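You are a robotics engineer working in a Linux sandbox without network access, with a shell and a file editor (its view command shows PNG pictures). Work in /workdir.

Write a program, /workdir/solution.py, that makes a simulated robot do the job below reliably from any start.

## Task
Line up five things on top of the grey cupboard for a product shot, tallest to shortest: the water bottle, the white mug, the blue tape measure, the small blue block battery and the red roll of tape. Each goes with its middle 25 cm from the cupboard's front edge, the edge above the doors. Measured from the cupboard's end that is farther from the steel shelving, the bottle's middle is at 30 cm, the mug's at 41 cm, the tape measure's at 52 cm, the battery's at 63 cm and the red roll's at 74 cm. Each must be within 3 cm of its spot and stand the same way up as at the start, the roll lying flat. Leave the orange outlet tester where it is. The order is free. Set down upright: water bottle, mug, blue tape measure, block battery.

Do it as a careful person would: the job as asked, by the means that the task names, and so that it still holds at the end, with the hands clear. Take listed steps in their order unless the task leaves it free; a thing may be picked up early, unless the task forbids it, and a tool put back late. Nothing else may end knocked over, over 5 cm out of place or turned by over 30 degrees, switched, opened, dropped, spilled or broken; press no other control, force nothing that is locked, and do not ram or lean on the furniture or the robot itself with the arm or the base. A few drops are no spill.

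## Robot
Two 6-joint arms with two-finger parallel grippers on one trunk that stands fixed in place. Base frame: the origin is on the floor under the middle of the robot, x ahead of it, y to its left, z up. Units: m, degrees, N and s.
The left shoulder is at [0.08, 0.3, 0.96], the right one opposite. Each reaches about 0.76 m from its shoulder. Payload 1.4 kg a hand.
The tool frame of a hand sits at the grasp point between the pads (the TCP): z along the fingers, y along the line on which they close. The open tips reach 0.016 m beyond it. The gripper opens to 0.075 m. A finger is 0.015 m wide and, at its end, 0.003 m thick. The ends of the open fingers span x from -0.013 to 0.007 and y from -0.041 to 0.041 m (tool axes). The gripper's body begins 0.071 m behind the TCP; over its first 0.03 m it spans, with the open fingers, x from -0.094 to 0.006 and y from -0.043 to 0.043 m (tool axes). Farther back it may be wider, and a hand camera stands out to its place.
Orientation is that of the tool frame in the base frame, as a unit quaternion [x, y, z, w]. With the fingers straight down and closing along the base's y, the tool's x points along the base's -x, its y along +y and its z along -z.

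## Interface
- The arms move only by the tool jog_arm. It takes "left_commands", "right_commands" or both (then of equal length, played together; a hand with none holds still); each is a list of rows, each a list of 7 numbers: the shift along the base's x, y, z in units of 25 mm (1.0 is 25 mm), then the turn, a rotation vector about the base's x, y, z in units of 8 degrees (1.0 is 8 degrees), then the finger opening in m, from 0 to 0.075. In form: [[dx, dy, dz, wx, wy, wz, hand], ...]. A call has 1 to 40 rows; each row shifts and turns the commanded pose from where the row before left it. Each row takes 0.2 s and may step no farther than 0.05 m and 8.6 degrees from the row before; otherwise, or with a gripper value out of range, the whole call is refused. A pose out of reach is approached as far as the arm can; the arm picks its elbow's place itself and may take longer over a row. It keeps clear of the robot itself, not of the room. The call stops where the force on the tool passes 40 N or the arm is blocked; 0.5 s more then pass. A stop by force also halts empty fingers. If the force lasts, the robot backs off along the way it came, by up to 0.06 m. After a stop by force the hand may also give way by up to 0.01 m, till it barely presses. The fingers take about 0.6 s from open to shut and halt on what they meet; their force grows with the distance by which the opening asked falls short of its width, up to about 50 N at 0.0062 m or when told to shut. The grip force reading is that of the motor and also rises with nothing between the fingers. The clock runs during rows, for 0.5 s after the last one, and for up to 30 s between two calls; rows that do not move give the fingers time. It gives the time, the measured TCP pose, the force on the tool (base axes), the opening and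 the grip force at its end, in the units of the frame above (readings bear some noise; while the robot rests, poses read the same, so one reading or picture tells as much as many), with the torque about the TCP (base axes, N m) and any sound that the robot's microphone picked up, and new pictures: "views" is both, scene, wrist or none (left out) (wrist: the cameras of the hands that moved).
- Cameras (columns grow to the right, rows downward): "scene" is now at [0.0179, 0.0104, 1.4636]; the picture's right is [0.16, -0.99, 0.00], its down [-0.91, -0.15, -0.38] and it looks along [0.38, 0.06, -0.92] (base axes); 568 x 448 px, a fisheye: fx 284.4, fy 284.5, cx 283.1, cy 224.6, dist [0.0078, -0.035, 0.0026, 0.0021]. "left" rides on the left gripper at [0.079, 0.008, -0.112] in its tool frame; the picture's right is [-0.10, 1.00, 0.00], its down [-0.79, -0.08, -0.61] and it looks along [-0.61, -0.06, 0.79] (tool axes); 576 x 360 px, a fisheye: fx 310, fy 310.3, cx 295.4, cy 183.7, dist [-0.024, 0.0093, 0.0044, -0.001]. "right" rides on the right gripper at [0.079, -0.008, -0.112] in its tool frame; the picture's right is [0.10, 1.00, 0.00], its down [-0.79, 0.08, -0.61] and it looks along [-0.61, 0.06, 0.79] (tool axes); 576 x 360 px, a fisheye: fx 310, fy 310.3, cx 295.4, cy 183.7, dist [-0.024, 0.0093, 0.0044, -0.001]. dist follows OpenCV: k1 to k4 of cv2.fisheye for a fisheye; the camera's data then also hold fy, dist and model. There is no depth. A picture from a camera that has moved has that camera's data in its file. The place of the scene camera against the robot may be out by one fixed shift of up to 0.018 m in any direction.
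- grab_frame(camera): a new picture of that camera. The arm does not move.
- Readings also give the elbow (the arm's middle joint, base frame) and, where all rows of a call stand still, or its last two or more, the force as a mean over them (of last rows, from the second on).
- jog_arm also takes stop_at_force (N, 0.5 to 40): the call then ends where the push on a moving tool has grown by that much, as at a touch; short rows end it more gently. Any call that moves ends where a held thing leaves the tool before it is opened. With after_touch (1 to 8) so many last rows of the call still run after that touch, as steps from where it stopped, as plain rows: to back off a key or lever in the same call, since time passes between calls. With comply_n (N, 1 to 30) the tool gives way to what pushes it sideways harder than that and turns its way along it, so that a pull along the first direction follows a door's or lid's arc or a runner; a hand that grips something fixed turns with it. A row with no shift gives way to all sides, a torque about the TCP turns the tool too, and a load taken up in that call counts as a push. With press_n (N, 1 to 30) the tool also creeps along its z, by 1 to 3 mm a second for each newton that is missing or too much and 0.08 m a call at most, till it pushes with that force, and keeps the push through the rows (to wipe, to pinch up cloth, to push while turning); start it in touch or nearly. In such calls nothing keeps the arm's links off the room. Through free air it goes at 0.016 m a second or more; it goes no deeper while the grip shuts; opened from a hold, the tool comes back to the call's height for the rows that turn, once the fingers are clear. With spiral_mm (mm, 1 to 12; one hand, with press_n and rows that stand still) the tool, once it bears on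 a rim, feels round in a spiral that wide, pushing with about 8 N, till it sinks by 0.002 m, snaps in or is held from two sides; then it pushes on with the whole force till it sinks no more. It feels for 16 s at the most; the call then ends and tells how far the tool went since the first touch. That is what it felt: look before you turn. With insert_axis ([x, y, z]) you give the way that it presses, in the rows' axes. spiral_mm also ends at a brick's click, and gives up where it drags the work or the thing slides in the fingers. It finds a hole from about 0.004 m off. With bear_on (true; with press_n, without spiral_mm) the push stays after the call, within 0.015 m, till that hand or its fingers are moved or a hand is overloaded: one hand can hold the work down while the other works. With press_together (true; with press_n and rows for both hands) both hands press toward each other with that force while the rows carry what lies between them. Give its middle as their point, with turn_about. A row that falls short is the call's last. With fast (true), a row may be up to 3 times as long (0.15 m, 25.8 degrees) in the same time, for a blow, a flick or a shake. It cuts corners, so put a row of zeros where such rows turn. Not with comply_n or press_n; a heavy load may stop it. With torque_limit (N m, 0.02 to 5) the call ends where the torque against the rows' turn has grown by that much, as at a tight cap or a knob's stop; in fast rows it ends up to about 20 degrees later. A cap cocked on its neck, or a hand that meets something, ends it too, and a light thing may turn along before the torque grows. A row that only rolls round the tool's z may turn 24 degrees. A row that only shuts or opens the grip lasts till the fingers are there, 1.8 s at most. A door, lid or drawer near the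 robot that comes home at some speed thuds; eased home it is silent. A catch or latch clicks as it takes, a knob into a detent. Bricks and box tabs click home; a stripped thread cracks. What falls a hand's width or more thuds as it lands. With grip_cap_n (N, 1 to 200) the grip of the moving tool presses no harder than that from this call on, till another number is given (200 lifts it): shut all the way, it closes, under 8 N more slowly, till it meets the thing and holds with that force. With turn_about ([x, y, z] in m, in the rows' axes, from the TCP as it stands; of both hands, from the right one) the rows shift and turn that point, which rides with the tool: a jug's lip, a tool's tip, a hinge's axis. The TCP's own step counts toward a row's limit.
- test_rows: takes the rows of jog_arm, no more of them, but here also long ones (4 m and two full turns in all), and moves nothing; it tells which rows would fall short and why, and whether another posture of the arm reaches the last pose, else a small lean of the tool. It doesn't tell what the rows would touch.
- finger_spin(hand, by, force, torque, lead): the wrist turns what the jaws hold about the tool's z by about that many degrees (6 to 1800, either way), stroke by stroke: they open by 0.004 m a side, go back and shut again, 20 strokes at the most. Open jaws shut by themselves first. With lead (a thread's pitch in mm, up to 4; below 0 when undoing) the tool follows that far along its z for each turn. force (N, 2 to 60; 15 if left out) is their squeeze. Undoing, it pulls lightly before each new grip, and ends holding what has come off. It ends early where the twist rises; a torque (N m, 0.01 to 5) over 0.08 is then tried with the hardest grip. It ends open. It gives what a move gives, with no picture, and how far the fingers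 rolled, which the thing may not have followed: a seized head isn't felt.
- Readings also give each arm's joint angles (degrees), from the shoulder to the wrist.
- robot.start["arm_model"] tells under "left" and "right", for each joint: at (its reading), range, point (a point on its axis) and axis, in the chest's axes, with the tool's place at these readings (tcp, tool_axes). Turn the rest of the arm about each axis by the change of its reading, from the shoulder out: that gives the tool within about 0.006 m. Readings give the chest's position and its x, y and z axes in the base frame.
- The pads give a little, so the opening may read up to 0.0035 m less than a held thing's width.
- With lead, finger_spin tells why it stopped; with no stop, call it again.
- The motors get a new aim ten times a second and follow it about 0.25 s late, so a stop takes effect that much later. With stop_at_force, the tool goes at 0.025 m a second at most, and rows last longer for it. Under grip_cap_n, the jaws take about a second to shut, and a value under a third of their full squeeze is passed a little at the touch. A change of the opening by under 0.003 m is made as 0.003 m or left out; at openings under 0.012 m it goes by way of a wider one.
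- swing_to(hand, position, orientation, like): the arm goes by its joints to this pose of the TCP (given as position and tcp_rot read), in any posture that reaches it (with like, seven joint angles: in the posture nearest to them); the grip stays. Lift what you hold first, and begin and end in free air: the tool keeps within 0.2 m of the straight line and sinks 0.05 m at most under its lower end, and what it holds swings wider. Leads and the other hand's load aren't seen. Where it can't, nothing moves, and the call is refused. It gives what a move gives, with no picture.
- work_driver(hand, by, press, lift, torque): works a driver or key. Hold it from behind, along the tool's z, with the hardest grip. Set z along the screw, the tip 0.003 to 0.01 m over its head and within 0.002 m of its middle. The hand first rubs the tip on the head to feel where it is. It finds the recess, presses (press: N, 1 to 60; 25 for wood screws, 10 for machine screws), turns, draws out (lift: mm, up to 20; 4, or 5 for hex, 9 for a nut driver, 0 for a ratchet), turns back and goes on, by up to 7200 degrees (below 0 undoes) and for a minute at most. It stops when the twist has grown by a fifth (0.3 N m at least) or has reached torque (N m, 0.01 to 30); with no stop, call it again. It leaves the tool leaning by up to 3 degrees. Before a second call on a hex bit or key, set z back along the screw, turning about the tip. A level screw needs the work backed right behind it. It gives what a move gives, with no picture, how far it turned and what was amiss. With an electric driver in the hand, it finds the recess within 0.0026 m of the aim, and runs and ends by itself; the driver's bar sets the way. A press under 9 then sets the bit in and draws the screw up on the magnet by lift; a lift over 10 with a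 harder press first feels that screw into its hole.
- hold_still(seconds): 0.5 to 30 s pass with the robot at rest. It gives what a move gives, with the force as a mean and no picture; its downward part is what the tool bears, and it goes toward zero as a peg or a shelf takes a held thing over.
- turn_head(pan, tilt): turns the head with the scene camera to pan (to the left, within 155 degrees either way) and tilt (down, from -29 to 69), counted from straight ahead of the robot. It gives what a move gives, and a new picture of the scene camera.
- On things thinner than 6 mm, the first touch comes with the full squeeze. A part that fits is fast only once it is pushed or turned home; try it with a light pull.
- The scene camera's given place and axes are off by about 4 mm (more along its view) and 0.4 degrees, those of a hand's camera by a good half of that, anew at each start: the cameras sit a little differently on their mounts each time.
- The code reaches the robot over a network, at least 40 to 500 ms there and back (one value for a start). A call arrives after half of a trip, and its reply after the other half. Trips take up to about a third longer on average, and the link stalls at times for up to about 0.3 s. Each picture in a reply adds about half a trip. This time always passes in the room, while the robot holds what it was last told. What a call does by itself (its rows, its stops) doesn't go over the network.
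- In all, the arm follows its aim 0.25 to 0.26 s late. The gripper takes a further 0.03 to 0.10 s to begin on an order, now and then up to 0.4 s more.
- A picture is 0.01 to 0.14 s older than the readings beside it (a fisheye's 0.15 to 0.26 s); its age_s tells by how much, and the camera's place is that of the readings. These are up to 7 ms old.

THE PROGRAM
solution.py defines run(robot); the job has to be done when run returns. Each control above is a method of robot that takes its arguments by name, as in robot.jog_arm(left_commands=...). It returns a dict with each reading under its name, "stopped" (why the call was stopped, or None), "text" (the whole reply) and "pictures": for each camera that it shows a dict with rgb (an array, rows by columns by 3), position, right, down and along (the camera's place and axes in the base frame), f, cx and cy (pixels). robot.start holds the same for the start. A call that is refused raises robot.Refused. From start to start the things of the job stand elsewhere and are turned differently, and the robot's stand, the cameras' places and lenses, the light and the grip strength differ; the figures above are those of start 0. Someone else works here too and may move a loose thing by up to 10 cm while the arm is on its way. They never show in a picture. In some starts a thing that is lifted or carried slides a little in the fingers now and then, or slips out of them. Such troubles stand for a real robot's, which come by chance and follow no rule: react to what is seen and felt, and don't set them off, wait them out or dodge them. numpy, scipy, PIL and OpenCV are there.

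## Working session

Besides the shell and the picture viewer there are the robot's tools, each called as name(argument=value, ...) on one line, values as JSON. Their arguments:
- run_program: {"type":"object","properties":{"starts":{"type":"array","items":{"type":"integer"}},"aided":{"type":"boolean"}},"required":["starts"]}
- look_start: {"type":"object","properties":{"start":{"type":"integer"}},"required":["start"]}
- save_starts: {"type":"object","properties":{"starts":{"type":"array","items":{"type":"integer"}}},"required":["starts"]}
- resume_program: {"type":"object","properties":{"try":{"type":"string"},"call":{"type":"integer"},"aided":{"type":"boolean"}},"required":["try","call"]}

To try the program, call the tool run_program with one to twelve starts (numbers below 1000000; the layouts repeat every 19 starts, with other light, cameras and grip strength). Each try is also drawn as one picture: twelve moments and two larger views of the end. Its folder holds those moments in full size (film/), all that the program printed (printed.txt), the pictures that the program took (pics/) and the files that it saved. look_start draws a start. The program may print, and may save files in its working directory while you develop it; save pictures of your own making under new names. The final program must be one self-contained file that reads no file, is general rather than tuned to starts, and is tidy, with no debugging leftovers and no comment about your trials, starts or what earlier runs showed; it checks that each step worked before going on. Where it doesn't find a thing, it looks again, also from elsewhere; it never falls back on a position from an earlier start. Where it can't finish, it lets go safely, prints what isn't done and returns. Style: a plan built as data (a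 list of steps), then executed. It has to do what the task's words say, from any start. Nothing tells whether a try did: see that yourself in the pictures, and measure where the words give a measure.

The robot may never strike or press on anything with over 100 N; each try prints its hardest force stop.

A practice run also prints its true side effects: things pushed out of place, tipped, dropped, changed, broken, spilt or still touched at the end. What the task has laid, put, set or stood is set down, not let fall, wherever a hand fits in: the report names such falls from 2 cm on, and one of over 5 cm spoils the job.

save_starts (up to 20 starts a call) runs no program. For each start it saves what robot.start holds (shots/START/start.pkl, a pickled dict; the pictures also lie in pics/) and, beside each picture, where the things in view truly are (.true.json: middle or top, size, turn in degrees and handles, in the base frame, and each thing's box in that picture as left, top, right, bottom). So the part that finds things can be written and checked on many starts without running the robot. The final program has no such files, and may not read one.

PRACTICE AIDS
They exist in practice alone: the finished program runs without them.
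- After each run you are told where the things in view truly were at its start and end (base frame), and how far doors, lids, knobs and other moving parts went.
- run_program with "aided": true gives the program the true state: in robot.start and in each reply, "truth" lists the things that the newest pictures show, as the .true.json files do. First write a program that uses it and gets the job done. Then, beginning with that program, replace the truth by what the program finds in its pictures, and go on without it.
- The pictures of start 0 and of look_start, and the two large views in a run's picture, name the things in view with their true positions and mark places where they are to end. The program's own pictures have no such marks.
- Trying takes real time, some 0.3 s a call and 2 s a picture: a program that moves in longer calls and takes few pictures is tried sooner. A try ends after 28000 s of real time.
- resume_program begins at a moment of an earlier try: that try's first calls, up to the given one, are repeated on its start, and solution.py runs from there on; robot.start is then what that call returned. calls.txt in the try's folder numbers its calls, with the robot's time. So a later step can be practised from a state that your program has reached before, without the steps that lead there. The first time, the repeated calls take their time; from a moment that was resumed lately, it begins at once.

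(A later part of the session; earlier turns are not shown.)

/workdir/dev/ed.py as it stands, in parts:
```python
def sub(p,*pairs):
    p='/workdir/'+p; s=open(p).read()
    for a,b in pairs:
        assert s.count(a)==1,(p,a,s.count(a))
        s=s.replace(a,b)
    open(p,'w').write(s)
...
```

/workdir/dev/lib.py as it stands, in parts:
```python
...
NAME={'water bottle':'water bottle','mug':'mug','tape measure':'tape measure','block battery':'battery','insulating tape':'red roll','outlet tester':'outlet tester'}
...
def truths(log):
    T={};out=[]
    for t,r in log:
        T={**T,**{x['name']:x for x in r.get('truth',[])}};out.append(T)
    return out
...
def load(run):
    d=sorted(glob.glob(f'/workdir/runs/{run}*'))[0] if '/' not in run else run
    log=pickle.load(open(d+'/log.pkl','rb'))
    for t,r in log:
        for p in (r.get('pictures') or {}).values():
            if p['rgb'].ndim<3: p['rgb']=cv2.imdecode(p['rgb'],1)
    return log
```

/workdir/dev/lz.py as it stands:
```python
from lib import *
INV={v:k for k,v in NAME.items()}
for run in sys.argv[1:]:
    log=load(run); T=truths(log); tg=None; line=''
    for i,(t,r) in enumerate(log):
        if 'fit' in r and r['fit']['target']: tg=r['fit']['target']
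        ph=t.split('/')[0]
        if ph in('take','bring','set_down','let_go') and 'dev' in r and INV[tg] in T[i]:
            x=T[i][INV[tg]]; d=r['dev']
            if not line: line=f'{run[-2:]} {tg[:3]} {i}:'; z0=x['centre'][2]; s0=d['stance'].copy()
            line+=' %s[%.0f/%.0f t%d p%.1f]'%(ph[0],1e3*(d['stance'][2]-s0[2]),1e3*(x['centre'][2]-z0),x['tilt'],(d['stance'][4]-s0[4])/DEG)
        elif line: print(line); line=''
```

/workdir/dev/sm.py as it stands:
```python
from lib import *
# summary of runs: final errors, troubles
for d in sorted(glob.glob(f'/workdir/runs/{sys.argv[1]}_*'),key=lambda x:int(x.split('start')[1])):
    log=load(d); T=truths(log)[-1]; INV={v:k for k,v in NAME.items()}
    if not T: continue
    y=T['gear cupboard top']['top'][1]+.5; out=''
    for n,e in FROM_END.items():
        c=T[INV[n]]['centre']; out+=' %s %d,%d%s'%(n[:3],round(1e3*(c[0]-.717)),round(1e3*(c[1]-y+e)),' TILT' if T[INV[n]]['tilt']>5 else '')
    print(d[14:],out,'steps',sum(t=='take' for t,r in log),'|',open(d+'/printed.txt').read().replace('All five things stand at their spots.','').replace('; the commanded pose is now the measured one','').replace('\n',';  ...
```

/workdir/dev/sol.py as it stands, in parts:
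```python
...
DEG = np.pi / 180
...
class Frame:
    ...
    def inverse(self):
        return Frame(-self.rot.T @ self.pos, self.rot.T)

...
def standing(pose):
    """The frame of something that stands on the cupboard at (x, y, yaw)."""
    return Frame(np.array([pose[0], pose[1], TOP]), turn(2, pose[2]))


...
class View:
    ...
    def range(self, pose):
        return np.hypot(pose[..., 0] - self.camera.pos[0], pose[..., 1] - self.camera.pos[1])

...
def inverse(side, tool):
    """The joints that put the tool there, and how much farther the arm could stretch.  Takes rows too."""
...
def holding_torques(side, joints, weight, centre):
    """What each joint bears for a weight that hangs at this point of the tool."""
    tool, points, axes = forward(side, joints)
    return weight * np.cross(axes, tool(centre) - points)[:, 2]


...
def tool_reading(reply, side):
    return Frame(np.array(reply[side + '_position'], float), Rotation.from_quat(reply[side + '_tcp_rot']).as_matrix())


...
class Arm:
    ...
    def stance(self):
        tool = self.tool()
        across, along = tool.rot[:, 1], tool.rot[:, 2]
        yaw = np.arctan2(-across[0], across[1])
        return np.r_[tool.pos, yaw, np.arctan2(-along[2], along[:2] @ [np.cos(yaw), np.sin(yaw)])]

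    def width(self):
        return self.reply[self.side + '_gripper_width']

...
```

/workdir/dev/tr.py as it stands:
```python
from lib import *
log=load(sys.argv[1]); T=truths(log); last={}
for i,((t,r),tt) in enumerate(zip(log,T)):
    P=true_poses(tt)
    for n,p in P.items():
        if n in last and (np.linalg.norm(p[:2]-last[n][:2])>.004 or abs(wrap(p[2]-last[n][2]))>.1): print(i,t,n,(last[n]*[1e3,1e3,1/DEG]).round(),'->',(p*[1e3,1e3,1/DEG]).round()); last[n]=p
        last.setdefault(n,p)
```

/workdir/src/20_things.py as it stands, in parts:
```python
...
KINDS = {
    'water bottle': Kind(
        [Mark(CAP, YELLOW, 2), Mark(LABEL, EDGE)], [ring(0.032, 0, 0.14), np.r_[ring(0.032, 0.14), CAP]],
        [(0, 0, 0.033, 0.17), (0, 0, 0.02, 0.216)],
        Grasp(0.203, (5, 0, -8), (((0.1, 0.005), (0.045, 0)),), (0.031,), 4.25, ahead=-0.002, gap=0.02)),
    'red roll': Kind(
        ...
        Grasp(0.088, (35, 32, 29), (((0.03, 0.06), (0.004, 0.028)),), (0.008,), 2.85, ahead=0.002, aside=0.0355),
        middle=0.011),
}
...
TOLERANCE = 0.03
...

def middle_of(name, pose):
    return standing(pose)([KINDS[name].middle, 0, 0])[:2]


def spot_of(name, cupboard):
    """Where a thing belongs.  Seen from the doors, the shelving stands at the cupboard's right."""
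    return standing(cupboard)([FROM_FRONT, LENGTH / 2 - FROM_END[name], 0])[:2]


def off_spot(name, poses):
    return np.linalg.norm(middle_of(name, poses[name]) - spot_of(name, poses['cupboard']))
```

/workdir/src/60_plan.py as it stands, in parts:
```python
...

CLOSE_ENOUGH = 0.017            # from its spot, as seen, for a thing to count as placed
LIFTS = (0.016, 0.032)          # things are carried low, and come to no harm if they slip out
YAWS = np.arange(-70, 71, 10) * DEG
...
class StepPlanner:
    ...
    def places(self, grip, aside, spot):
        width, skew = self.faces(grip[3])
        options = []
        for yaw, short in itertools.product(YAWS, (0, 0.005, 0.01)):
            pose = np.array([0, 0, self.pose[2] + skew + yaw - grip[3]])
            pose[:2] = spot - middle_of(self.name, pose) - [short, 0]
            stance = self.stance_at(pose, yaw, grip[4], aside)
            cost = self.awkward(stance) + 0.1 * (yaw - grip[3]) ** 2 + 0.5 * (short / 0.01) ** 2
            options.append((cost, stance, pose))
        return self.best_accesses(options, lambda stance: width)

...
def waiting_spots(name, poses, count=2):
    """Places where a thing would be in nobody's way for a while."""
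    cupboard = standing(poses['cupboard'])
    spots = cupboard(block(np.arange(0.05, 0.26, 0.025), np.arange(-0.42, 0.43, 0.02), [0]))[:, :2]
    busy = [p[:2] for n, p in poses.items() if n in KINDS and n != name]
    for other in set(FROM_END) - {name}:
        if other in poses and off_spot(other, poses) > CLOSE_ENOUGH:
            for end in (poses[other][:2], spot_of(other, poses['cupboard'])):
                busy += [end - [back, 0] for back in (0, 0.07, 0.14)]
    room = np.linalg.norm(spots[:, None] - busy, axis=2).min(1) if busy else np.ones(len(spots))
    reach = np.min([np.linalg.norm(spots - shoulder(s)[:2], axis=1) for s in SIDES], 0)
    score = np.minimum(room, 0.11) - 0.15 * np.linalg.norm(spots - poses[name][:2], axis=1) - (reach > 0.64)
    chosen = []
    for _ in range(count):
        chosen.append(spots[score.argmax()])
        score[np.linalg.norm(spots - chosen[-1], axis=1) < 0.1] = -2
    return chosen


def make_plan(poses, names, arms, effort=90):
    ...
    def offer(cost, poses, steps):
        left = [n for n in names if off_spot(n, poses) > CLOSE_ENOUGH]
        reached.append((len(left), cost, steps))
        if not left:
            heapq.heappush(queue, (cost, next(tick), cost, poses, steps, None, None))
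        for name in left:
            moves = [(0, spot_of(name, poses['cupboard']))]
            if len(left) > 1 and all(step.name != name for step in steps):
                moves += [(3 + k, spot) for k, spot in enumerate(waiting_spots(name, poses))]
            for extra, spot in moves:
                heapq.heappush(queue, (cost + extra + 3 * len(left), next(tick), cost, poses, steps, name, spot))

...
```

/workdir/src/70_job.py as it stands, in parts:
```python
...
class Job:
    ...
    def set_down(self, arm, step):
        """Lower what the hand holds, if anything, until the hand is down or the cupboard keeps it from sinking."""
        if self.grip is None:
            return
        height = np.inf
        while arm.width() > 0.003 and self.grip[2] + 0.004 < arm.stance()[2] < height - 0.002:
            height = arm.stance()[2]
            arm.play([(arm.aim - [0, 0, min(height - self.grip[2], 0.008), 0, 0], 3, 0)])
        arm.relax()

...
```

```bash
cd /workdir/dev; export OMP_NUM_THREADS=1 OPENBLAS_NUM_THREADS=1; python3 sm.py 013; python3 lz.py 013_start0 013_start4 013_start5 013_start9; python3 tr.py 013_start0; python3 tr.py 013_start4; grep -v "learn\|    hand" ../runs/013_start0/notes.txt | tail -16| cut -c1-180; grep "MAP\|PLAN\|STOP\|bring\|set_down" ../runs/013_start4/notes.txt | cut -c1-180
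```

```text
013_start0  wat 4,3 mug 16,-3 tap 7,-2 bat 10,0 red 23,-2 steps 5 | ; 
013_start1  wat 2,-6 mug -5,1 tap -1,0 bat 1,-1 red -1,2 steps 5 | ; 
013_start2  wat 1,-6 mug 2,-4 tap 5,-1 bat 5,0 red 9,0 steps 5 | ; 
013_start4  wat 6,-1 mug 21,-14 tap 0,0 bat 6,-2 red 2,-2 steps 6 | the right arm: stopped in row 16 (right hand): the held thing left the tool; the right arm: stopped in row 16 (right hand): the held thing left the tool; ; 
013_start5  wat 0,-4 mug 14,-5 tap -5,-4 bat 6,-6 red 6,-2 steps 5 | ; 
013_start6  wat 3,-7 mug 11,-2 tap -1,0 bat 2,0 red 6,-1 steps 5 | ; 
013_start9  wat 1,1 mug -1,-3 tap -7,2 bat 8,-2 red -10,1 steps 5 | the red roll is not where it was; ; 
013_start10  wat 4,1 mug 8,-2 tap 1,-2 bat 6,-2 red -8,-1 steps 5 | ; 
013_start11  wat 1,-5 mug 15,-4 tap 5,-3 bat 1,1 red 4,2 steps 5 | ; 
013_start12  wat -2,-1 mug 3,0 tap -4,0 bat 5,1 red -1,0 steps 5 | ; 
t0 wat 18: t[0/0 t0 p0.0] b[3/0 t0 p-0.8] s[4/0 t0 p-0.7] l[5/-1 t0 p-0.7]
t0 mug 28: t[0/0 t0 p0.0] b[4/2 t3 p-1.3] s[4/2 t3 p-1.5] s[5/2 t3 p-1.6] l[5/-1 t0 p-1.6]
t0 tap 39: t[0/0 t0 p0.0] b[5/2 t4 p-2.1] s[5/1 t3 p-1.8] s[6/1 t3 p-2.0] l[6/-1 t1 p-2.0]
t0 bat 50: t[0/0 t0 p0.0] b[2/1 t2 p-2.2] s[3/1 t2 p-2.3] l[3/0 t0 p-2.3]
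t0 red 60: t[0/0 t0 p0.0] b[15/0 t2 p-3.4] s[14/1 t2 p-4.0] s[17/1 t3 p-5.0] l[8/-1 t0 p-3.5]
t4 wat 17: t[0/0 t0 p0.0] b[1/0 t1 p-1.0] s[2/0 t1 p-1.0] l[2/-1 t0 p-1.0]
t4 mug 27: t[0/0 t0 p0.0]
t4 mug 29: s[0/0 t0 p0.0] l[-1/0 t0 p-0.0]
t4 mug 37: t[0/0 t0 p0.0]
t4 mug 39: s[0/0 t0 p0.0] l[-2/0 t0 p-0.2]
t4 tap 48: t[0/0 t1 p0.0] b[1/1 t0 p-0.3] s[1/1 t0 p-0.3] l[3/0 t1 p-0.7]
t4 bat 58: t[0/0 t0 p0.0] b[1/1 t1 p-1.6] s[2/1 t2 p-1.9] l[1/0 t0 p-1.9]
t4 red 68: t[0/0 t0 p0.0] b[3/0 t1 p-1.1] s[3/0 t1 p-1.1] l[3/-1 t0 p-1.1]
t5 wat 17: t[0/0 t1 p0.0] b[2/0 t1 p-0.7] s[2/0 t0 p-0.2] l[4/-1 t0 p-0.5]
t5 mug 27: t[0/0 t0 p0.0] b[4/2 t3 p-1.5] s[3/2 t3 p-1.2] s[4/2 t3 p-1.3] l[2/-1 t0 p-1.3]
t5 tap 38: t[0/0 t0 p0.0] b[1/0 t0 p-0.1] s[1/0 t0 p-0.0] l[4/-1 t1 p-0.1]
t5 bat 48: t[0/0 t0 p0.0] b[2/1 t1 p-1.3] s[3/1 t1 p-1.3] l[3/0 t0 p-1.3]
t5 red 58: t[0/0 t0 p0.0] b[4/1 t2 p-1.2] s[4/1 t2 p-1.1] l[6/-1 t0 p-1.2]
t9 wat 17: t[0/0 t0 p0.0] b[3/0 t1 p-0.4] s[3/0 t1 p-0.4] l[3/-1 t0 p-0.2]
t9 mug 27: t[0/0 t1 p0.0] b[3/1 t2 p-0.4] s[4/1 t2 p-0.4] l[4/-1 t0 p-0.4]
t9 bat 37: t[0/0 t0 p0.0] b[1/0 t0 p-0.9] s[2/0 t1 p-1.2] l[1/0 t0 p-1.0]
t9 tap 47: t[0/0 t0 p0.0] b[2/0 t0 p0.2] s[2/0 t0 p0.2] l[3/-1 t1 p0.2]
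t9 red 62: t[0/0 t0 p0.0] b[3/0 t0 p-0.7] s[3/0 t0 p-0.3] l[2/-1 t0 p-0.7]
19 bring water bottle [ 499.  -47. -160.] -> [ 720.    2. -170.]
29 bring mug [ 550. -141.    0.] -> [ 712. -114.    4.]
40 bring tape measure [ 586. -414.    0.] -> [ 725. -221.   30.]
51 bring battery [ 505. -449.   43.] -> [ 726. -330.   91.]
61 bring red roll [ 518. -252.   -7.] -> [ 734. -441.  -17.]
63 set_down red roll [ 734. -441.  -17.] -> [ 739. -442.  -17.]
18 bring water bottle [ 662.   91. -107.] -> [ 721.   -1. -107.]
28 bring mug [ 673. -156.    0.] -> [ 707. -128.  -12.]
38 bring mug [ 707. -128.  -12.] -> [ 720. -118.  -19.]
49 bring tape measure [ 629. -384.    0.] -> [ 717. -220.   18.]
58 take battery [ 553. -428.   82.] -> [ 555. -432.   82.]
59 bring battery [ 555. -432.   82.] -> [ 722. -332.   61.]
69 bring red roll [ 583. -190.    8.] -> [ 720. -442.  -12.]
  54 withdraw r t186 aim [ 667 -332  964    0   39] err [ 0.4  1.1 -1.6  0.   0.2] w53.9 F [8 0 1] sl57
  55 withdraw r t191 aim [ 240 -430 1050  -32   45] err [ 0.9  0.5  2.1  0.3 -0.3] w73.2 F [ 1  1 -2] sl215
MAP 56 cup 472,-203,0 wat 723,0,-10 red 524,-255,0 out 566,173,178 tap 727,-225,36 bat 732,-335,73 mug 716,-116,0
PLAN red r 1.0 y0>0 p39
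  57 approach r t196 aim [ 457 -255  948    0   39] err [-0.1 -0.8  1.7  0.  -0.2] w73.2 F [0 0 2] sl241
  58 approach r t199 aim [ 484 -254  910    0   39] err [-0.8 -1.4 -0.6 -0.1  0.7] w73.2 F [-4  0 -1] sl239
  59 approach r t202 aim [ 514 -255  898    0   39] err [-1.3 -0.1 -1.5 -0.1  0.2] w73.2 F [-4  0  0] sl222
  60 take r t205 aim [ 514 -255  898    0   39] err [-1.3 -0.  -1.5  0.2  0.3] w60.5 F [-3  0  0] sl221
  61 bring r t213 aim [ 714 -443  895    0   39] err [ 8.7 -1.8 17.2  0.2 -3.4] w58.9 F [-3  2  3] sl18
  62 set_down r t215 aim [ 714 -443  887    0   39] err [10.4 -1.8 23.9  0.  -4. ] w58.9 F [-10   2   4] sl19
  63 set_down r t216 aim [ 725 -445  910    0   35] err [ 2.9 -0.8  3.4  0.1 -1.1] w58.9 F [14 -3  1] sl19
  64 let_go r t219 aim [ 725 -445  910    0   35] err [-1.5  0.8 -6.2  0.   0.4] w74.7 F [ 6 -2  0] sl20
  65 withdraw r t222 aim [ 663 -444  948    0   39] err [ 0.8 -0.  -1.  -0.2 -0.2] w74.7 F [ 7 -2  1] sl49
  66 withdraw r t227 aim [ 240 -430 1050  -32   45] err [-1.4 -1.3  2.8 -0.  -0.5] w74.7 F [ 1  0 -1] sl216
MAP 67 cup 472,-203,0 wat 723,0,-10 red 747,-448,0 out 566,173,177 tap 727,-225,35 bat 732,-335,73 mug 717,-116,0
PLAN 
MAP 4 cup 470,-207,0 wat 662,84,0 red 588,-197,0 out 563,169,-3 tap 631,-391,4 bat 556,-438,111 mug 673,-161,0
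MAP 13 cup 470,-207,0 wat 662,84,0 red 588,-197,0 out 563,169,-4 tap 631,-391,4 bat 557,-438,112 mug 672,-161,0
PLAN wat l 0.4 y-20>-20 p5 | mug r 1.1 y10>10 p29 | tap r 1.7 y4>20 p37 | bat r 0.9 y22>0 p39 | red r 1.4 y10>-10 p39 D
  18 bring l t63 aim [ 718   -6 1081  -20    5] err [-0.  -2.4  3.5  0.1 -1. ] w30.6 F [-7  4 -2] sl21
  19 set_down l t64 aim [ 718   -8 1085  -20    4] err [-0.2 -0.1  0.6 -0.2 -0. ] w30.6 F [-2  1  0] sl21
MAP 23 cup 470,-207,0 wat 723,-7,0 red 587,-197,0 out 563,169,-3 tap 631,-391,4 bat 557,-438,113 mug 673,-161,0
STOP 28 stopped in row 16 (right hand): the held thing left the tool; the commanded pose is now the measured one
TROUBLE 28 bring the right arm: stopped in row 16 (right hand): the held thing left the tool; the commanded pose is now the measured one
  29 set_down r t94 aim [ 726 -150 1018   10   23] err [ 0.4 -0.4  4.8 -0.2 -0.2] w0.0 F [6 2 3] sl19
MAP 33 cup 470,-207,0 wat 723,-7,0 red 588,-197,0 out 563,169,-3 tap 631,-391,4 bat 557,-438,112 mug 709,-134,0
PLAN mug r 1.1 y10>10 p29 | tap r 1.7 y4>20 p37 | bat r 0.9 y22>0 p39 | red r 1.4 y10>-10 p39 D
STOP 38 stopped in row 16 (right hand): the held thing left the tool; the commanded pose is now the measured one
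TROUBLE 38 bring the right arm: stopped in row 16 (right hand): the held thing left the tool; the commanded pose is now the measured one
  39 set_down r t126 aim [ 725 -150 1001    9   23] err [ 1.  -0.3  0.9  0.  -0.3] w0.0 F [1 0 0] sl25
MAP 43 cup 470,-207,0 wat 723,-7,0 red 587,-197,0 out 563,169,-3 tap 631,-391,4 bat 557,-438,111 mug 719,-123,-1
PLAN tap r 1.8 y4>20 p37 | bat r 0.9 y21>0 p39 | red r 1.4 y10>-10 p39 D
  49 bring r t159 aim [ 715 -227  923   20   37] err [ 0.5  1.9  2.6  0.3 -0.3] w32.0 F [-7 -1 -1] sl19
  50 set_down r t160 aim [ 715 -225  926   20   37] err [ 0.1 -0.4  0.3 -0.2  0. ] w32.0 F [-4  0  0] sl19
MAP 54 cup 470,-207,0 wat 723,-7,0 red 587,-197,0 out 563,169,-3 tap 719,-227,22 bat 557,-438,110 mug 720,-123,-1
  59 bring r t192 aim [ 717 -337  913    0   39] err [ 4.5 -1.3  2.9 -0.1 -1.6] w30.7 F [4 0 2] sl24
  60 set_down r t193 aim [ 722 -338  916    0   37] err [ 0.7 -1.4  0.6  0.  -0.3] w30.7 F [5 0 0] sl24
MAP 64 cup 470,-207,0 wat 723,-7,0 red 587,-197,0 out 563,169,-3 tap 719,-227,22 bat 727,-340,60 mug 720,-123,-1
PLAN red r 1.3 y10>-10 p39 D
  69 bring r t226 aim [ 714 -445  895  -10   39] err [ 0.8 -1.5  4.8  0.1 -1.1] w61.0 F [ 8 -1  1] sl18
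  70 set_down r t228 aim [ 714 -447  900  -10   38] err [ 0.  -0.  -0.1  0.   0. ] w61.0 F [5 0 1] sl18
MAP 74 cup 470,-207,0 wat 723,-7,0 red 726,-452,-20 out 563,169,-3 tap 719,-227,22 bat 727,-340,60 mug 720,-123,-1
PLAN 
```

View /workdir/runs/013_start4/film.png

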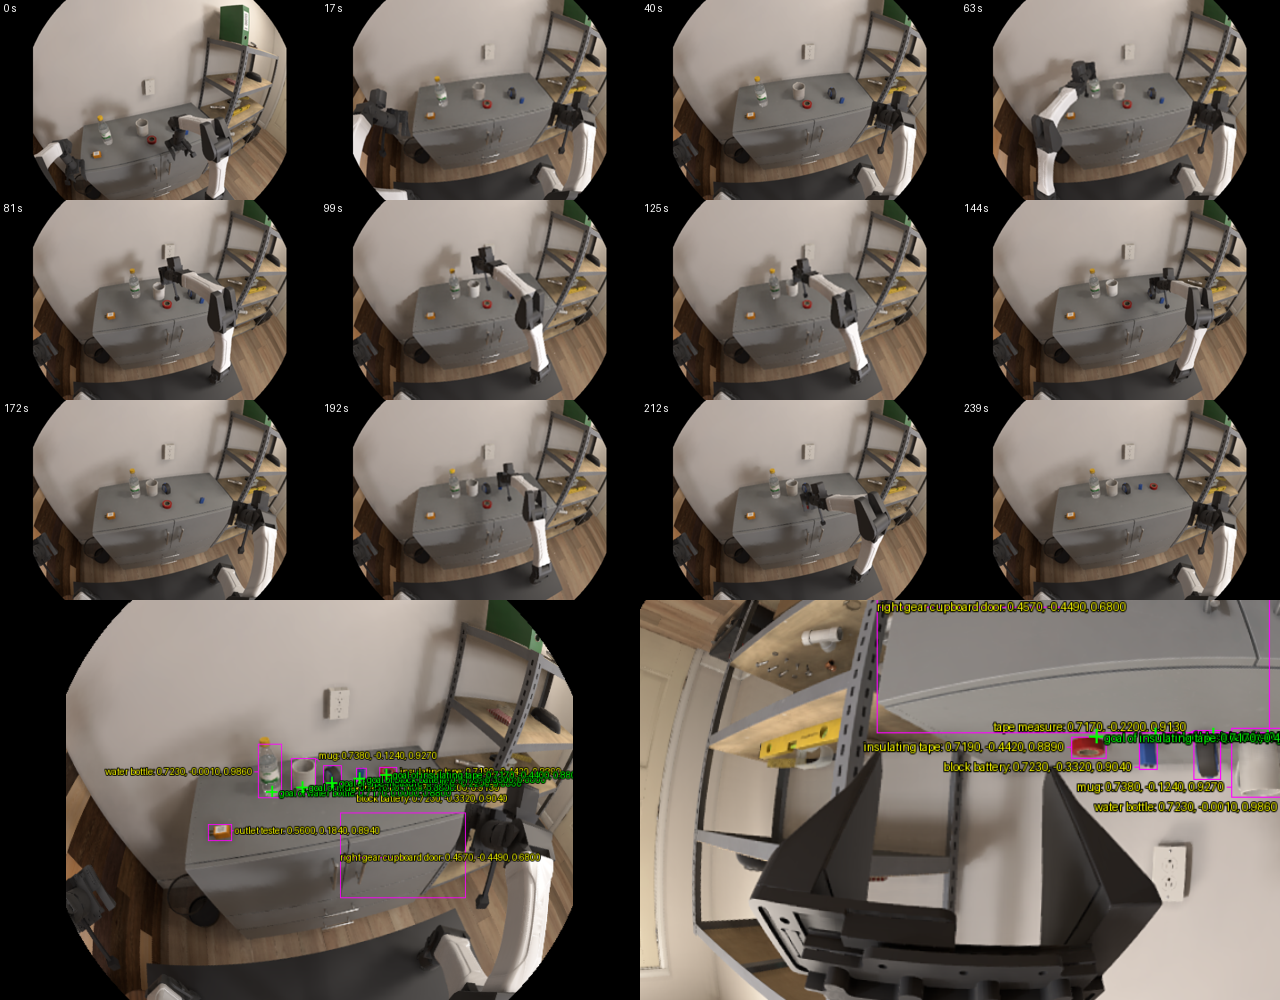

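```bash
cd /workdir/dev; export OMP_NUM_THREADS=1 OPENBLAS_NUM_THREADS=1; cat lib.py; cat rw.py; cat > pe.py <<'E'
from lib import *
INV={v:k for k,v in NAME.items()}
rows=[]
for d in sorted(sum([glob.glob(f'/workdir/runs/{a}_*') for a in sys.argv[1:]],[])):
    log=load(d); T=truths(log); tg=None
    for i,(t,r) in enumerate(log):
        if 'fit' in r and r['fit']['target']: tg=r['fit']['target']; p0=r['fit']['poses'][tg]
        if t=='take' and 'dev' in r and 'dev' in log[i+1][1] and log[i+1][0]=='bring':
            a,b=r['dev'],log[i+1][1]['dev']; side=a['side']
            j=next(k for k in range(i,len(log)) if 'map' in log[k][1]); m=log[j][1]['map']
            l=next(log[k][1]['dev'] for k in range(i,len(log)) if log[k][0]=='let_go')
            if tg not in m: continue
            then,now=a['stance'][[0,1,3]],b['aim'][[0,1,3]]
            exp=(standing(now)@standing(then).inverse()@standing(p0)).pos
            now=l['stance'][[0,1,3]]
            exp2=(standing(now)@standing(then).inverse()@standing(p0)).pos
            ja,jb=[inverse(side,tool_reading(x,side))[0] for x in (r,log[i+1][1])]
            ta,tb=[holding_torques(side,q,1,(-0.044,0,-0.14)) for q in (ja,jb)]
            print(d[14:].ljust(12),tg[:3],side[0],'vs aim',(1e3*(m[tg][:2]-exp[:2])).round(),'vs hand',(1e3*(m[tg][:2]-exp2[:2])).round(),'dz %.0f dp %.1f'%(1e3*(b['stance'][2]-a['stance'][2]),(b['stance'][4]-a['stance'][4])/DEG),'dz let %.0f'%(1e3*(l['stance'][2]-a['stance'][2])),'dlever',((tb-ta)*1e3).round()[1:4], 'dq',((jb-ja)/DEG).round())
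E
python3 pe.py 012 013
```

```text
import glob,pickle,sys,time,os
_src=''.join(open(f).read() for f in sorted(glob.glob('/workdir/src/*.py')))
open('/workdir/dev/sol.py','w').write(_src)
from sol import *
import sol
np.set_printoptions(precision=4,suppress=True,linewidth=170)
NAME={'water bottle':'water bottle','mug':'mug','tape measure':'tape measure','block battery':'battery','insulating tape':'red roll','outlet tester':'outlet tester'}
def true_poses(T):
    if isinstance(T,list): T={t['name']:t for t in T}
    P={}
    for n,t in T.items():
        if n in NAME:
            p=np.array([*t['centre'][:2],t['yaw']*DEG])
            if n=='mug': p[:2]-=0.019*np.array([np.cos(p[2]),np.sin(p[2])])
            if n=='outlet tester': p[1]-=0.009
            P[NAME[n]]=p
        if 'top' in t and 'cupboard' in n: P['cupboard']=np.array([0.4675,t['top'][1],0])
    return P
def truths(log):
    T={};out=[]
    for t,r in log:
        T={**T,**{x['name']:x for x in r.get('truth',[])}};out.append(T)
    return out
def gam(im,g=0.7): return (255*(im/255)**g).astype(np.uint8)
def draw(view,rgb,poses,s=2,g=.7):
    im=cv2.resize(gam(rgb,g),None,fx=s,fy=s,interpolation=cv2.INTER_CUBIC)
    o=view.visible(poses); px=view.pixels(o.points)
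    if len(px):
        off,cl=view.nearest_edges(o,2)
        for p,c,f in zip(px,cl,off):
            cv2.circle(im,(int(((p.real+.5)*s-.5)*16),int(((p.imag+.5)*s-.5)*16)),int(12+s*2),(0,255,0) if c>.4 and abs(f)<1.2 else (255,0,0),-1,cv2.LINE_AA,4)
    return im
def sheet(ims,cols,out='/workdir/pics/z.png',labels=None):
    h=max(i.shape[0] for i in ims);w=max(i.shape[1] for i in ims); rows=-(-len(ims)//cols); W=np.zeros((rows*h,cols*w,3),np.uint8)
    for k,im in enumerate(ims):
        im=np.ascontiguousarray(im)
        if labels: cv2.putText(im,str(labels[k]),(4,16),0,0.5,(255,255,0),1,cv2.LINE_AA)
        W[k//cols*h:k//cols*h+im.shape[0],k%cols*w:k%cols*w+im.shape[1]]=im
    cv2.imwrite(out,W[...,::-1])
def cov(t,r): return np.diag([t*t]*3+[(r*DEG)**2]*3)
def load(run):
    d=sorted(glob.glob(f'/workdir/runs/{run}*'))[0] if '/' not in run else run
    log=pickle.load(open(d+'/log.pkl','rb'))
    for t,r in log:
        for p in (r.get('pictures') or {}).values():
            if p['rgb'].ndim<3: p['rgb']=cv2.imdecode(p['rgb'],1)
    return log
from lib import *
import copy
class FA:
    def __init__(s,side): s.side=side; s.calibration=Calibration(side); s.load=Load()
    joints=Arm.joints; tool=Arm.tool; width=Arm.width
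rng=np.random.default_rng(0); pos={};neg={}
NEG=int(os.environ.get('NEG',0))
for run in sys.argv[1:]:
    log=load(run); arms={s:FA(s) for s in SIDES}; j=Job.__new__(Job); TT=truths(log)
    for i,(t,r) in enumerate(log):
        if 'fit' not in r: continue
        a=arms[r['dev']['side']]; a.reply=r; P=r['fit']['before']; tg=r['fit']['target']
        if tg and NEG:
            b=copy.copy(a); b.calibration=copy.deepcopy(a.calibration); d=rng.uniform(.02,.06); an=rng.uniform(0,7)
            Q={**P,tg:P[tg]+[d*np.cos(an),d*np.sin(an),0]}; v,F=j.place_hand(b,Q,tg); sh,m=v.agreement(F)[tg]
            neg.setdefault(tg,[]).append((round(m,2),round(sh,1),int(1e3*d),int(1e3*np.linalg.norm(F[tg][:2]-Q[tg][:2])),int(1e3*np.linalg.norm(b.tool().pos-a.tool().pos))))
        before=a.tool().pos
        v,F=j.place_hand(a,P,tg)
        if F is P: print('REJ',run,i,tg,{n:np.round(x,2).tolist() for n,x in v.agreement(F).items() if x[0]>0})
        if tg:
            sh,m=v.agreement(F)[tg]; tp=true_poses(TT[i]).get(tg,F[tg])
            pos.setdefault(tg,[]).append((m,sh,1e3*np.linalg.norm(F[tg][:2]-P[tg][:2]),wrap(F[tg][2]-tp[2],np.pi)/DEG,1e3*np.linalg.norm(a.tool().pos-before),run[-1:],i))
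for n,L in pos.items():
    A=np.array([l[:5] for l in L]); print(n,len(L),'match med %.2f'%np.median(A[:,0]),'lowest',[(round(l[0],2),round(l[1],1),l[5],l[6]) for l in sorted(L)[:4]],'shift %.1f/%.1f'%(A[:,2].mean(),A[:,2].max()),'cal %.1f/%.1f'%(A[:,4].mean(),A[:,4].max()),'yaw',np.percentile(A[:,3],[0,25,50,75,100]).round() if KINDS[n].period else '')
    if NEG: print('   neg',[tuple(map(float,x)) for x in sorted(neg[n])[::-1][:6]], 'unseen',sum(x[1]<=.15 for x in neg[n]))
012_start13  wat r vs aim [1. 5.] vs hand [1. 5.] dz 1 dp -0.5 dz let 2 dlever [-132.  -11.    1.] dq [ -7.  34. -56.  21.  13.   0.]
012_start13  mug r vs aim [ 3. -1.] vs hand [ 2. -1.] dz 2 dp -0.6 dz let 3 dlever [-77.  -9.  -2.] dq [ -3.  20. -34.  13. -11.  -7.]
012_start13  tap r vs aim [ 1. -0.] vs hand [ 2. -1.] dz 1 dp -0.5 dz let 1 dlever [-58.  -1.   8.] dq [  4.  19. -35.  21. -18. -14.]
012_start13  bat r vs aim [ 5. -1.] vs hand [ 4. -2.] dz -1 dp -0.4 dz let -0 dlever [-10. -13. -15.] dq [ 21.  -1.   5. -14.  25.  23.]
012_start13  red r vs aim [10. -1.] vs hand [ 8. -2.] dz 1 dp -1.2 dz let 0 dlever [-185.  -37.   -2.] dq [-20.  42. -69.  26.  -7.  -6.]
012_start14  mug r vs aim [5. 5.] vs hand [3. 4.] dz 6 dp -0.7 dz let 6 dlever [-111.  -10.    1.] dq [ -1.  30. -51.  22. -10.  -5.]
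012_start14  wat l vs aim [-1. -5.] vs hand [-2. -2.] dz 3 dp -1.3 dz let 3 dlever [-113.   -5.   -0.] dq [ -2.  29. -46.  16.  -2.  -0.]
012_start14  red r vs aim [3. 2.] vs hand [3. 1.] dz -1 dp -0.2 dz let -1 dlever [ 50.  -5. -22.] dq [  9. -14.  25. -25. -27. -34.]
012_start14  tap r vs aim [4. 2.] vs hand [-1.  2.] dz 8 dp -0.5 dz let 10 dlever [-184.  -31.   -1.] dq [ 13.  43. -72.  28.   5.   4.]
012_start14  bat r vs aim [ 5. -2.] vs hand [ 3. -4.] dz 1 dp -0.8 dz let 1 dlever [-123.  -26.   -5.] dq [ 14.  30. -51.  18. -24. -17.]
012_start15  wat l vs aim [-2. -9.] vs hand [-1. -8.] dz 3 dp -0.9 dz let 4 dlever [-186.  -11.   -0.] dq [  8.  44. -65.  20.  -2.  -0.]
012_start15  tap r vs aim [6. 1.] vs hand [1. 0.] dz 4 dp -1.0 dz let 7 dlever [-104.  -15.   -1.] dq [ 16.  28. -49.  20.   7.   6.]
012_start15  bat r vs aim [ 7. -5.] vs hand [ 1. -4.] dz 2 dp -1.3 dz let 3 dlever [-135.  -27.   -1.] dq [ 22.  32. -53.  20.  -0.   0.]
012_start15  red r vs aim [ 6. -3.] vs hand [ 3. -1.] dz 3 dp -1.0 dz let 5 dlever [-129.  -26.   -1.] dq [-18.  32. -55.  22.   2.   1.]
012_start15  mug r vs aim [-1. -2.] vs hand [-1. -3.] dz 3 dp -0.5 dz let 7 dlever [-129.  -14.   -1.] dq [ -5.  33. -56.  22.  -4.  -3.]
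012_start16  wat l vs aim [ 0. -4.] vs hand [ 1. -7.] dz 3 dp -0.3 dz let 3 dlever [-137.  -13.    0.] dq [ -2.  35. -57.  22.  -3.   0.]
012_start16  mug r vs aim [ 6. -1.] vs hand [ 2. -3.] dz 5 dp -1.1 dz let 4 dlever [-150.  -18.   -1.] dq [ -2.  36. -57.  21.  -1.  -1.]
012_start16  tap r vs aim [ 4. -1.] vs hand [ 3. -0.] dz 1 dp -0.6 dz let 2 dlever [-57.  -8.  -2.] dq [ 18.  17. -30.  11.  11.   8.]
012_start16  bat r vs aim [ 5. -3.] vs hand [ 3. -2.] dz 1 dp -0.6 dz let 2 dlever [-85. -17.  -1.] dq [ 14.  21. -36.  15.   1.   1.]
012_start16  red r vs aim [ 7. -4.] vs hand [ 4. -5.] dz 3 dp -1.1 dz let 3 dlever [-148.  -30.   -2.] dq [-19.  36. -63.  25.  -7.  -6.]
012_start17  wat l vs aim [ 2. -1.] vs hand [ 2. -2.] dz 4 dp -0.5 dz let 7 dlever [-177.  -17.   -0.] dq [ -1.  43. -69.  25. -10.   0.]
012_start17  mug r vs aim [ 5. -2.] vs hand [ 4. -4.] dz 5 dp -0.7 dz let 5 dlever [-87. -10.  -3.] dq [ -5.  23. -39.  15. -13.  -7.]
012_start17  tap r vs aim [ 1. -2.] vs hand [ 2. -2.] dz 1 dp -0.2 dz let 1 dlever [-85. -10.  -0.] dq [  9.  24. -43.  18.   3.   2.]
012_start17  bat r vs aim [ 5. -2.] vs hand [ 4. -3.] dz 1 dp -0.7 dz let 0 dlever [-174.  -35.   -6.] dq [ -1.  38. -62.  19. -38. -28.]
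012_start17  red r vs aim [ 5. -4.] vs hand [ 3. -7.] dz 3 dp -0.7 dz let 3 dlever [-182.  -36.   -1.] dq [-18.  43. -72.  29.  -6.  -6.]
012_start18  wat l vs aim [3. 1.] vs hand [ 2. -0.] dz 2 dp -0.7 dz let 3 dlever [-108.   -5.    0.] dq [ -2.  28. -46.  17.   7.   1.]
012_start18  mug r vs aim [-2. -0.] vs hand [-2. -1.] dz 3 dp -0.7 dz let 4 dlever [-115.  -10.   -1.] dq [ -4.  29. -49.  18.  -3.  -2.]
012_start18  tap r vs aim [1. 2.] vs hand [1. 1.] dz 2 dp -1.1 dz let 2 dlever [-159.  -24.   -1.] dq [ 18.  38. -62.  23.   0.   1.]
012_start18  bat r vs aim [11. -4.] vs hand [ 1. -2.] dz 5 dp -2.4 dz let 12 dlever [-45. -11.  -6.] dq [ 19.  11. -19.   3.  16.  14.]
012_start18  red r vs aim [10. -4.] vs hand [ 4. -0.] dz 2 dp -1.5 dz let 3 dlever [-205.  -39.   -1.] dq [-23.  46. -75.  28.  -2.  -2.]
012_start3   wat l vs aim [ 1. -1.] vs hand [0. 0.] dz 4 dp -1.3 dz let 4 dlever [-126.   -7.    0.] dq [ 15.  31. -49.  16.   5.   1.]
012_start3   mug r vs aim [-3. -4.] vs hand [-4. -5.] dz 3 dp -0.7 dz let 4 dlever [-60.  -5.  -1.] dq [ -2.  17. -29.  12.  -2.  -1.]
012_start3   tap r vs aim [ 2. -5.] vs hand [ 2. -4.] dz 1 dp 0.2 dz let 3 dlever [-99. -16.  -1.] dq [ 19.  26. -45.  19.   4.   3.]
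012_start3   bat r vs aim [ 9. -3.] vs hand [ 2. -4.] dz -1 dp -1.8 dz let -0 dlever [-9. -5. -6.] dq [  5.   1.  -1.  -5. -34. -25.]
012_start3   red r vs aim [ 4. -7.] vs hand [ 4. -5.] dz 3 dp -0.4 dz let 3 dlever [-188.  -35.   -0.] dq [-25.  44. -74.  30.  -3.  -3.]
012_start7   wat l vs aim [9. 1.] vs hand [ 6. -0.] dz 2 dp -1.4 dz let 1 dlever [-105.   -4.   -0.] dq [ -0.  28. -44.  15.  -0.  -0.]
012_start7   mug r vs aim [ 2. -3.] vs hand [-1. -3.] dz 5 dp -1.3 dz let 5 dlever [-188.  -19.    0.] dq [  3.  43. -65.  21.  11.   7.]
012_start7   bat r vs aim [ 7. -6.] vs hand [ 3. -7.] dz 1 dp -1.4 dz let 2 dlever [-100.  -19.   -7.] dq [ 21.  24. -41.  12.  18.  16.]
012_start7   tap r vs aim [1. 2.] vs hand [2. 1.] dz 1 dp -0.2 dz let 2 dlever [-96. -15.  -3.] dq [ 22.  24. -42.  15.  12.  10.]
012_start7   red r vs aim [ 6. -3.] vs hand [ 6. -5.] dz 3 dp -0.6 dz let 2 dlever [-151.  -28.   -1.] dq [-19.  36. -63.  26.  -7.  -6.]
012_start8   wat l vs aim [-0. -6.] vs hand [ 1. -5.] dz 1 dp -0.4 dz let 4 dlever [-37.   0.  -0.] dq [  5.  11. -20.   8.  -5.  -1.]
012_start8   tap r vs aim [1. 3.] vs hand [1. 1.] dz 2 dp -0.8 dz let 2 dlever [-90. -16.  -0.] dq [ 24.  23. -40.  17.  31.  21.]
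012_start8   mug r vs aim [-1. -0.] vs hand [-2. -0.] dz 4 dp -0.3 dz let 7 dlever [-181.  -20.   -1.] dq [ -4.  43. -70.  26.  10.   6.]
012_start8   bat r vs aim [ 5. -2.] vs hand [ 1. -4.] dz 3 dp -1.4 dz let 3 dlever [-154.  -31.   -2.] dq [  9.  35. -59.  22. -29. -20.]
012_start8   red r vs aim [ 5. -1.] vs hand [ 4. -3.] dz 3 dp -0.3 dz let 5 dlever [-130.  -25.   -0.] dq [-17.  34. -61.  27.  -5.  -5.]
013_start0   wat r vs aim [1. 3.] vs hand [1. 4.] dz 3 dp -0.8 dz let 5 dlever [-218.  -18.    1.] dq [ -6.  50. -74.  23.   4.   0.]
013_start0   mug r vs aim [ 3. -4.] vs hand [-0. -3.] dz 4 dp -1.3 dz let 5 dlever [-161.  -19.   -1.] dq [ -2.  37. -58.  19.  -2.  -1.]
013_start0   tap r vs aim [ 7. -1.] vs hand [ 2. -3.] dz 5 dp -2.1 dz let 6 dlever [-130.  -21.    0.] dq [ 19.  31. -53.  21.  -7.  -4.]
013_start0   bat r vs aim [12. -1.] vs hand [ 4. -2.] dz 2 dp -2.2 dz let 3 dlever [-183.  -33.   -8.] dq [ 10.  40. -63.  16. -25. -22.]
013_start0   red r vs aim [25. -5.] vs hand [16. -4.] dz 15 dp -3.4 dz let 8 dlever [-217.  -41.   -3.] dq [-23.  48. -80.  29. -17. -15.]
013_start1   wat l vs aim [ 0. -6.] vs hand [ 1. -5.] dz 3 dp -0.8 dz let 4 dlever [-145.  -10.   -0.] dq [  4.  35. -53.  17.   4.   0.]
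013_start1   tap r vs aim [-0.  1.] vs hand [1. 1.] dz 2 dp -0.1 dz let 3 dlever [-137.  -23.   -1.] dq [ 16.  35. -61.  26.   8.   6.]
013_start1   bat r vs aim [ 3. -3.] vs hand [ 2. -2.] dz -0 dp -0.4 dz let 1 dlever [-2. -6. -6.] dq [  8.  -1.   4.  -7. -33. -24.]
013_start1   red r vs aim [ 8. -0.] vs hand [ 5. -1.] dz 4 dp -0.3 dz let 3 dlever [-223.  -40.   -0.] dq [-14.  51. -84.  32.   5.   4.]
013_start1   mug r vs aim [-1.  2.] vs hand [-2.  0.] dz 4 dp -0.2 dz let 6 dlever [-139.  -11.   -0.] dq [-10.  38. -64.  26. -17.  -9.]
013_start10  wat l vs aim [1. 2.] vs hand [2. 0.] dz 2 dp 0.0 dz let 8 dlever [-84.   0.   0.] dq [ -5.  25. -42.  18.  -5.  -1.]
013_start10  mug r vs aim [ 2. -0.] vs hand [-0. -2.] dz 3 dp -0.7 dz let 3 dlever [-60.  -6.  -3.] dq [ -5.  17. -30.  11. -13.  -8.]
013_start10  tap r vs aim [ 2. -2.] vs hand [ 2. -2.] dz 2 dp -0.5 dz let 2 dlever [-131.  -17.    4.] dq [  4.  35. -62.  29. -18. -13.]
013_start10  bat r vs aim [ 6. -2.] vs hand [ 1. -2.] dz -0 dp -1.4 dz let 0 dlever [-20.  -4.  -2.] dq [ 11.   6. -10.   2.  -9.  -7.]
013_start10  red r vs aim [ 6. -5.] vs hand [ 4. -5.] dz 2 dp -0.6 dz let 4 dlever [-164.  -32.   -1.] dq [-22.  39. -68.  27.  -9.  -8.]
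013_start11  wat l vs aim [-1. -5.] vs hand [-0. -4.] dz 1 dp -0.5 dz let 2 dlever [-66.   1.   0.] dq [  3.  21. -35.  14.   3.   0.]
013_start11  mug r vs aim [7. 2.] vs hand [ 4. -0.] dz 5 dp -1.3 dz let 7 dlever [-181.  -16.   -1.] dq [ -9.  43. -65.  21.   2.   2.]
013_start11  tap r vs aim [ 7. -2.] vs hand [ 0. -1.] dz 2 dp -1.4 dz let 6 dlever [-115.  -17.   -1.] dq [ 13.  28. -47.  18.  -3.  -2.]
013_start11  bat r vs aim [ 3. -3.] vs hand [-0. -4.] dz 1 dp -0.9 dz let 2 dlever [-159.  -30.   -7.] dq [  4.  35. -54.  15. -26. -22.]
013_start11  red r vs aim [ 9. -2.] vs hand [ 2. -1.] dz 2 dp -1.7 dz let 4 dlever [-214.  -36.   -3.] dq [-25.  48. -77.  26. -12. -10.]
013_start12  wat l vs aim [-4. -4.] vs hand [-3. -4.] dz 2 dp -0.3 dz let 2 dlever [-112.   -6.   -0.] dq [  7.  29. -46.  17.  -3.  -1.]
013_start12  mug r vs aim [-1.  1.] vs hand [-2. -1.] dz 4 dp -1.0 dz let 4 dlever [-146.  -16.   -1.] dq [ -3.  36. -58.  21.  -3.  -2.]
013_start12  tap r vs aim [-0.  1.] vs hand [-1. -1.] dz 2 dp -0.3 dz let 2 dlever [-87.  -7.   7.] dq [ 10.  26. -48.  26. -22. -16.]
013_start12  bat r vs aim [7. 1.] vs hand [ 3. -0.] dz 2 dp -1.5 dz let 3 dlever [-142.  -25.   -5.] dq [ 16.  33. -55.  18. -27. -22.]
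013_start12  red r vs aim [ 7. -0.] vs hand [ 6. -4.] dz 4 dp -1.0 dz let 4 dlever [-169.  -29.   -1.] dq [-23.  40. -66.  26.  -9.  -9.]
013_start2   wat l vs aim [-0. -7.] vs hand [ 0. -5.] dz 2 dp -0.8 dz let 3 dlever [-121.   -8.   -0.] dq [  6.  29. -44.  14.   6.   1.]
013_start2   mug r vs aim [-1. -5.] vs hand [-2. -5.] dz 4 dp -0.6 dz let 7 dlever [-123.  -13.   -0.] dq [  7.  31. -52.  20.   7.   4.]
013_start2   tap r vs aim [ 5. -1.] vs hand [ 3. -3.] dz 2 dp -1.2 dz let 1 dlever [-80. -11.   2.] dq [ 10.  22. -39.  18. -22. -14.]
013_start2   bat r vs aim [3. 2.] vs hand [-2. -2.] dz 2 dp -1.5 dz let 2 dlever [-181.  -33.   -8.] dq [  2.  41. -64.  18. -31. -27.]
013_start2   red r vs aim [11. -0.] vs hand [ 5. -1.] dz 3 dp -1.7 dz let 4 dlever [-228.  -42.   -1.] dq [-21.  50. -78.  27.  -9.  -7.]
013_start4   wat l vs aim [4. 1.] vs hand [4. 3.] dz 1 dp -1.0 dz let 2 dlever [-89.  -3.   0.] dq [ -7.  24. -40.  15.  -7.  -1.]
013_start4   tap r vs aim [3. 0.] vs hand [ 1. -2.] dz 1 dp -0.3 dz let 3 dlever [-87. -11.  -0.] dq [ 16.  24. -42.  18.  -1.  -0.]
013_start4   bat r vs aim [ 9. -5.] vs hand [ 4. -3.] dz 1 dp -1.6 dz let 1 dlever [-129.  -30.  -15.] dq [ 20.  29. -47.   7.  30.  30.]
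013_start4   red r vs aim [ 5. -6.] vs hand [ 4. -5.] dz 3 dp -1.1 dz let 3 dlever [-139.  -27.   -1.] dq [-25.  34. -59.  24.  -4.  -3.]
013_start5   wat l vs aim [-1. -2.] vs hand [ 1. -1.] dz 2 dp -0.7 dz let 4 dlever [-87.  -3.   0.] dq [ -6.  24. -39.  15.  -6.  -1.]
013_start5   mug r vs aim [ 3. -7.] vs hand [-0. -5.] dz 4 dp -1.5 dz let 2 dlever [-75.  -8.  -1.] dq [  7.  19. -33.  12.   7.   4.]
013_start5   tap r vs aim [ 1. -5.] vs hand [ 3. -4.] dz 1 dp -0.1 dz let 4 dlever [-66.  -1.   9.] dq [  7.  21. -40.  25. -24. -18.]
013_start5   bat r vs aim [ 9. -8.] vs hand [ 5. -7.] dz 2 dp -1.3 dz let 3 dlever [-209.  -30.   -1.] dq [ 10.  48. -74.  26. -18. -15.]
013_start5   red r vs aim [10. -4.] vs hand [ 5. -7.] dz 4 dp -1.2 dz let 6 dlever [-200.  -36.   -0.] dq [-21.  46. -77.  30. -16. -13.]
013_start6   wat l vs aim [ 2. -6.] vs hand [ 2. -5.] dz 1 dp -0.6 dz let 1 dlever [-30.  -0.  -0.] dq [  6.   9. -15.   5.  -4.  -1.]
013_start6   mug r vs aim [ 5. -1.] vs hand [ 2. -2.] dz 3 dp -0.9 dz let 4 dlever [-78.  -7.  -1.] dq [  7.  22. -37.  14.  -2.  -1.]
013_start6   tap r vs aim [-1.  0.] vs hand [-4. -0.] dz 3 dp -0.7 dz let 5 dlever [-224.  -27.    4.] dq [ 21.  53. -84.  34. -14. -10.]
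013_start6   bat r vs aim [7. 0.] vs hand [ 3. -0.] dz 1 dp -1.2 dz let 3 dlever [-87. -17.  -5.] dq [  8.  21. -34.  10. -27. -23.]
013_start6   red r vs aim [11. -4.] vs hand [ 4. -4.] dz 2 dp -2.0 dz let 4 dlever [-162.  -28.   -2.] dq [-20.  38. -62.  23.  -7.  -7.]
013_start9   wat l vs aim [-1.  1.] vs hand [0. 2.] dz 3 dp -0.4 dz let 3 dlever [-123.  -12.    0.] dq [ 18.  31. -51.  20.   8.   1.]
013_start9   mug r vs aim [-1. -4.] vs hand [-0. -2.] dz 3 dp -0.4 dz let 4 dlever [-89. -10.  -0.] dq [ -1.  23. -40.  16.  -0.  -1.]
013_start9   bat r vs aim [ 3. -1.] vs hand [1. 1.] dz 1 dp -0.9 dz let 1 dlever [-156.  -54.  -38.] dq [ 33.  30. -46. -10.  45.  50.]
013_start9   tap r vs aim [-1.  3.] vs hand [2. 4.] dz 2 dp 0.2 dz let 3 dlever [-151.  -23.   -4.] dq [ 27.  37. -63.  23.  16.  13.]
013_start9   red r vs aim [ 3. -3.] vs hand [ 4. -1.] dz 3 dp -0.7 dz let 2 dlever [-113.  -22.   -1.] dq [-11.  29. -53.  22.  -1.  -1.]
```

```bash
cd /workdir/dev; cat ed.py; cat > e4.py <<'E'
from ed import *
sub('/workdir/src/70_job.py',
('''        """Lower what the hand holds, if anything, until the hand is down or the cupboard keeps it from sinking."""
        if self.grip is None:
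            return
        height = np.inf
        while arm.width() > 0.003 and self.grip[2] + 0.004 < arm.stance()[2] < height - 0.002:
''','''        """See that what the hand holds, if anything, stands on the cupboard.

        It does once the hand is down, or stays above its aim, or sinks no farther.
        """
        if self.grip is None:
            return
        height = np.inf
        while arm.width() > 0.003 and arm.aim[2] > self.grip[2] and self.grip[2] + 0.003 < arm.stance()[2] < height - 0.002:
'''))
sub('/workdir/src/60_plan.py',
('''CLOSE_ENOUGH = 0.017            # from its spot, as seen, for a thing to count as placed
''','''SHORT = (0.004, 0.007, 0.01)    # of its spot is where a thing is aimed: it creeps forward as it is set down
'''),
("for yaw, short in itertools.product(YAWS, (0, 0.005, 0.01)):","for yaw, (rank, short) in itertools.product(YAWS, enumerate(SHORT)):"),
("0.5 * (short / 0.01) ** 2","0.1 * rank ** 2"),
("if other in poses and off_spot(other, poses) > CLOSE_ENOUGH:","if other in poses and not well_placed(other, poses):"),
("left = [n for n in names if off_spot(n, poses) > CLOSE_ENOUGH]","left = [n for n in names if not well_placed(n, poses)]"))
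sub('/workdir/src/20_things.py',
("middle=0.011","middle=0.019"),
('''def middle_of(name, pose):
    return standing(pose)([KINDS[name].middle, 0, 0])[:2]
''','''def middle_of(name, pose, share=0.8):
    """A point between the middle of a thing's body (share 0) and that of the whole thing with its handle (1)."""
    return standing(pose)([share * KINDS[name].middle, 0, 0])[:2]
'''),
('''def off_spot(name, poses):
    return np.linalg.norm(middle_of(name, poses[name]) - spot_of(name, poses['cupboard']))
''','''def off_spot(name, poses, share=1):
    return np.linalg.norm(middle_of(name, poses[name], share) - spot_of(name, poses['cupboard']))


def well_placed(name, poses):
    """Whether a thing is near enough to its spot, with room for the error of the map."""
    return off_spot(name, poses) < TOLERANCE - 0.011 and off_spot(name, poses, 0) < TOLERANCE - 0.004
'''))
E
echo
```

```text
def sub(p,*pairs):
    p='/workdir/'+p; s=open(p).read()
    for a,b in pairs:
        assert s.count(a)==1,(p,a,s.count(a))
        s=s.replace(a,b)
    open(p,'w').write(s)
def between(p,a,b):
    s=open('/workdir/'+p).read(); i=s.index(a); return s[i:s.index(b,i)] if b else s[i:]
```

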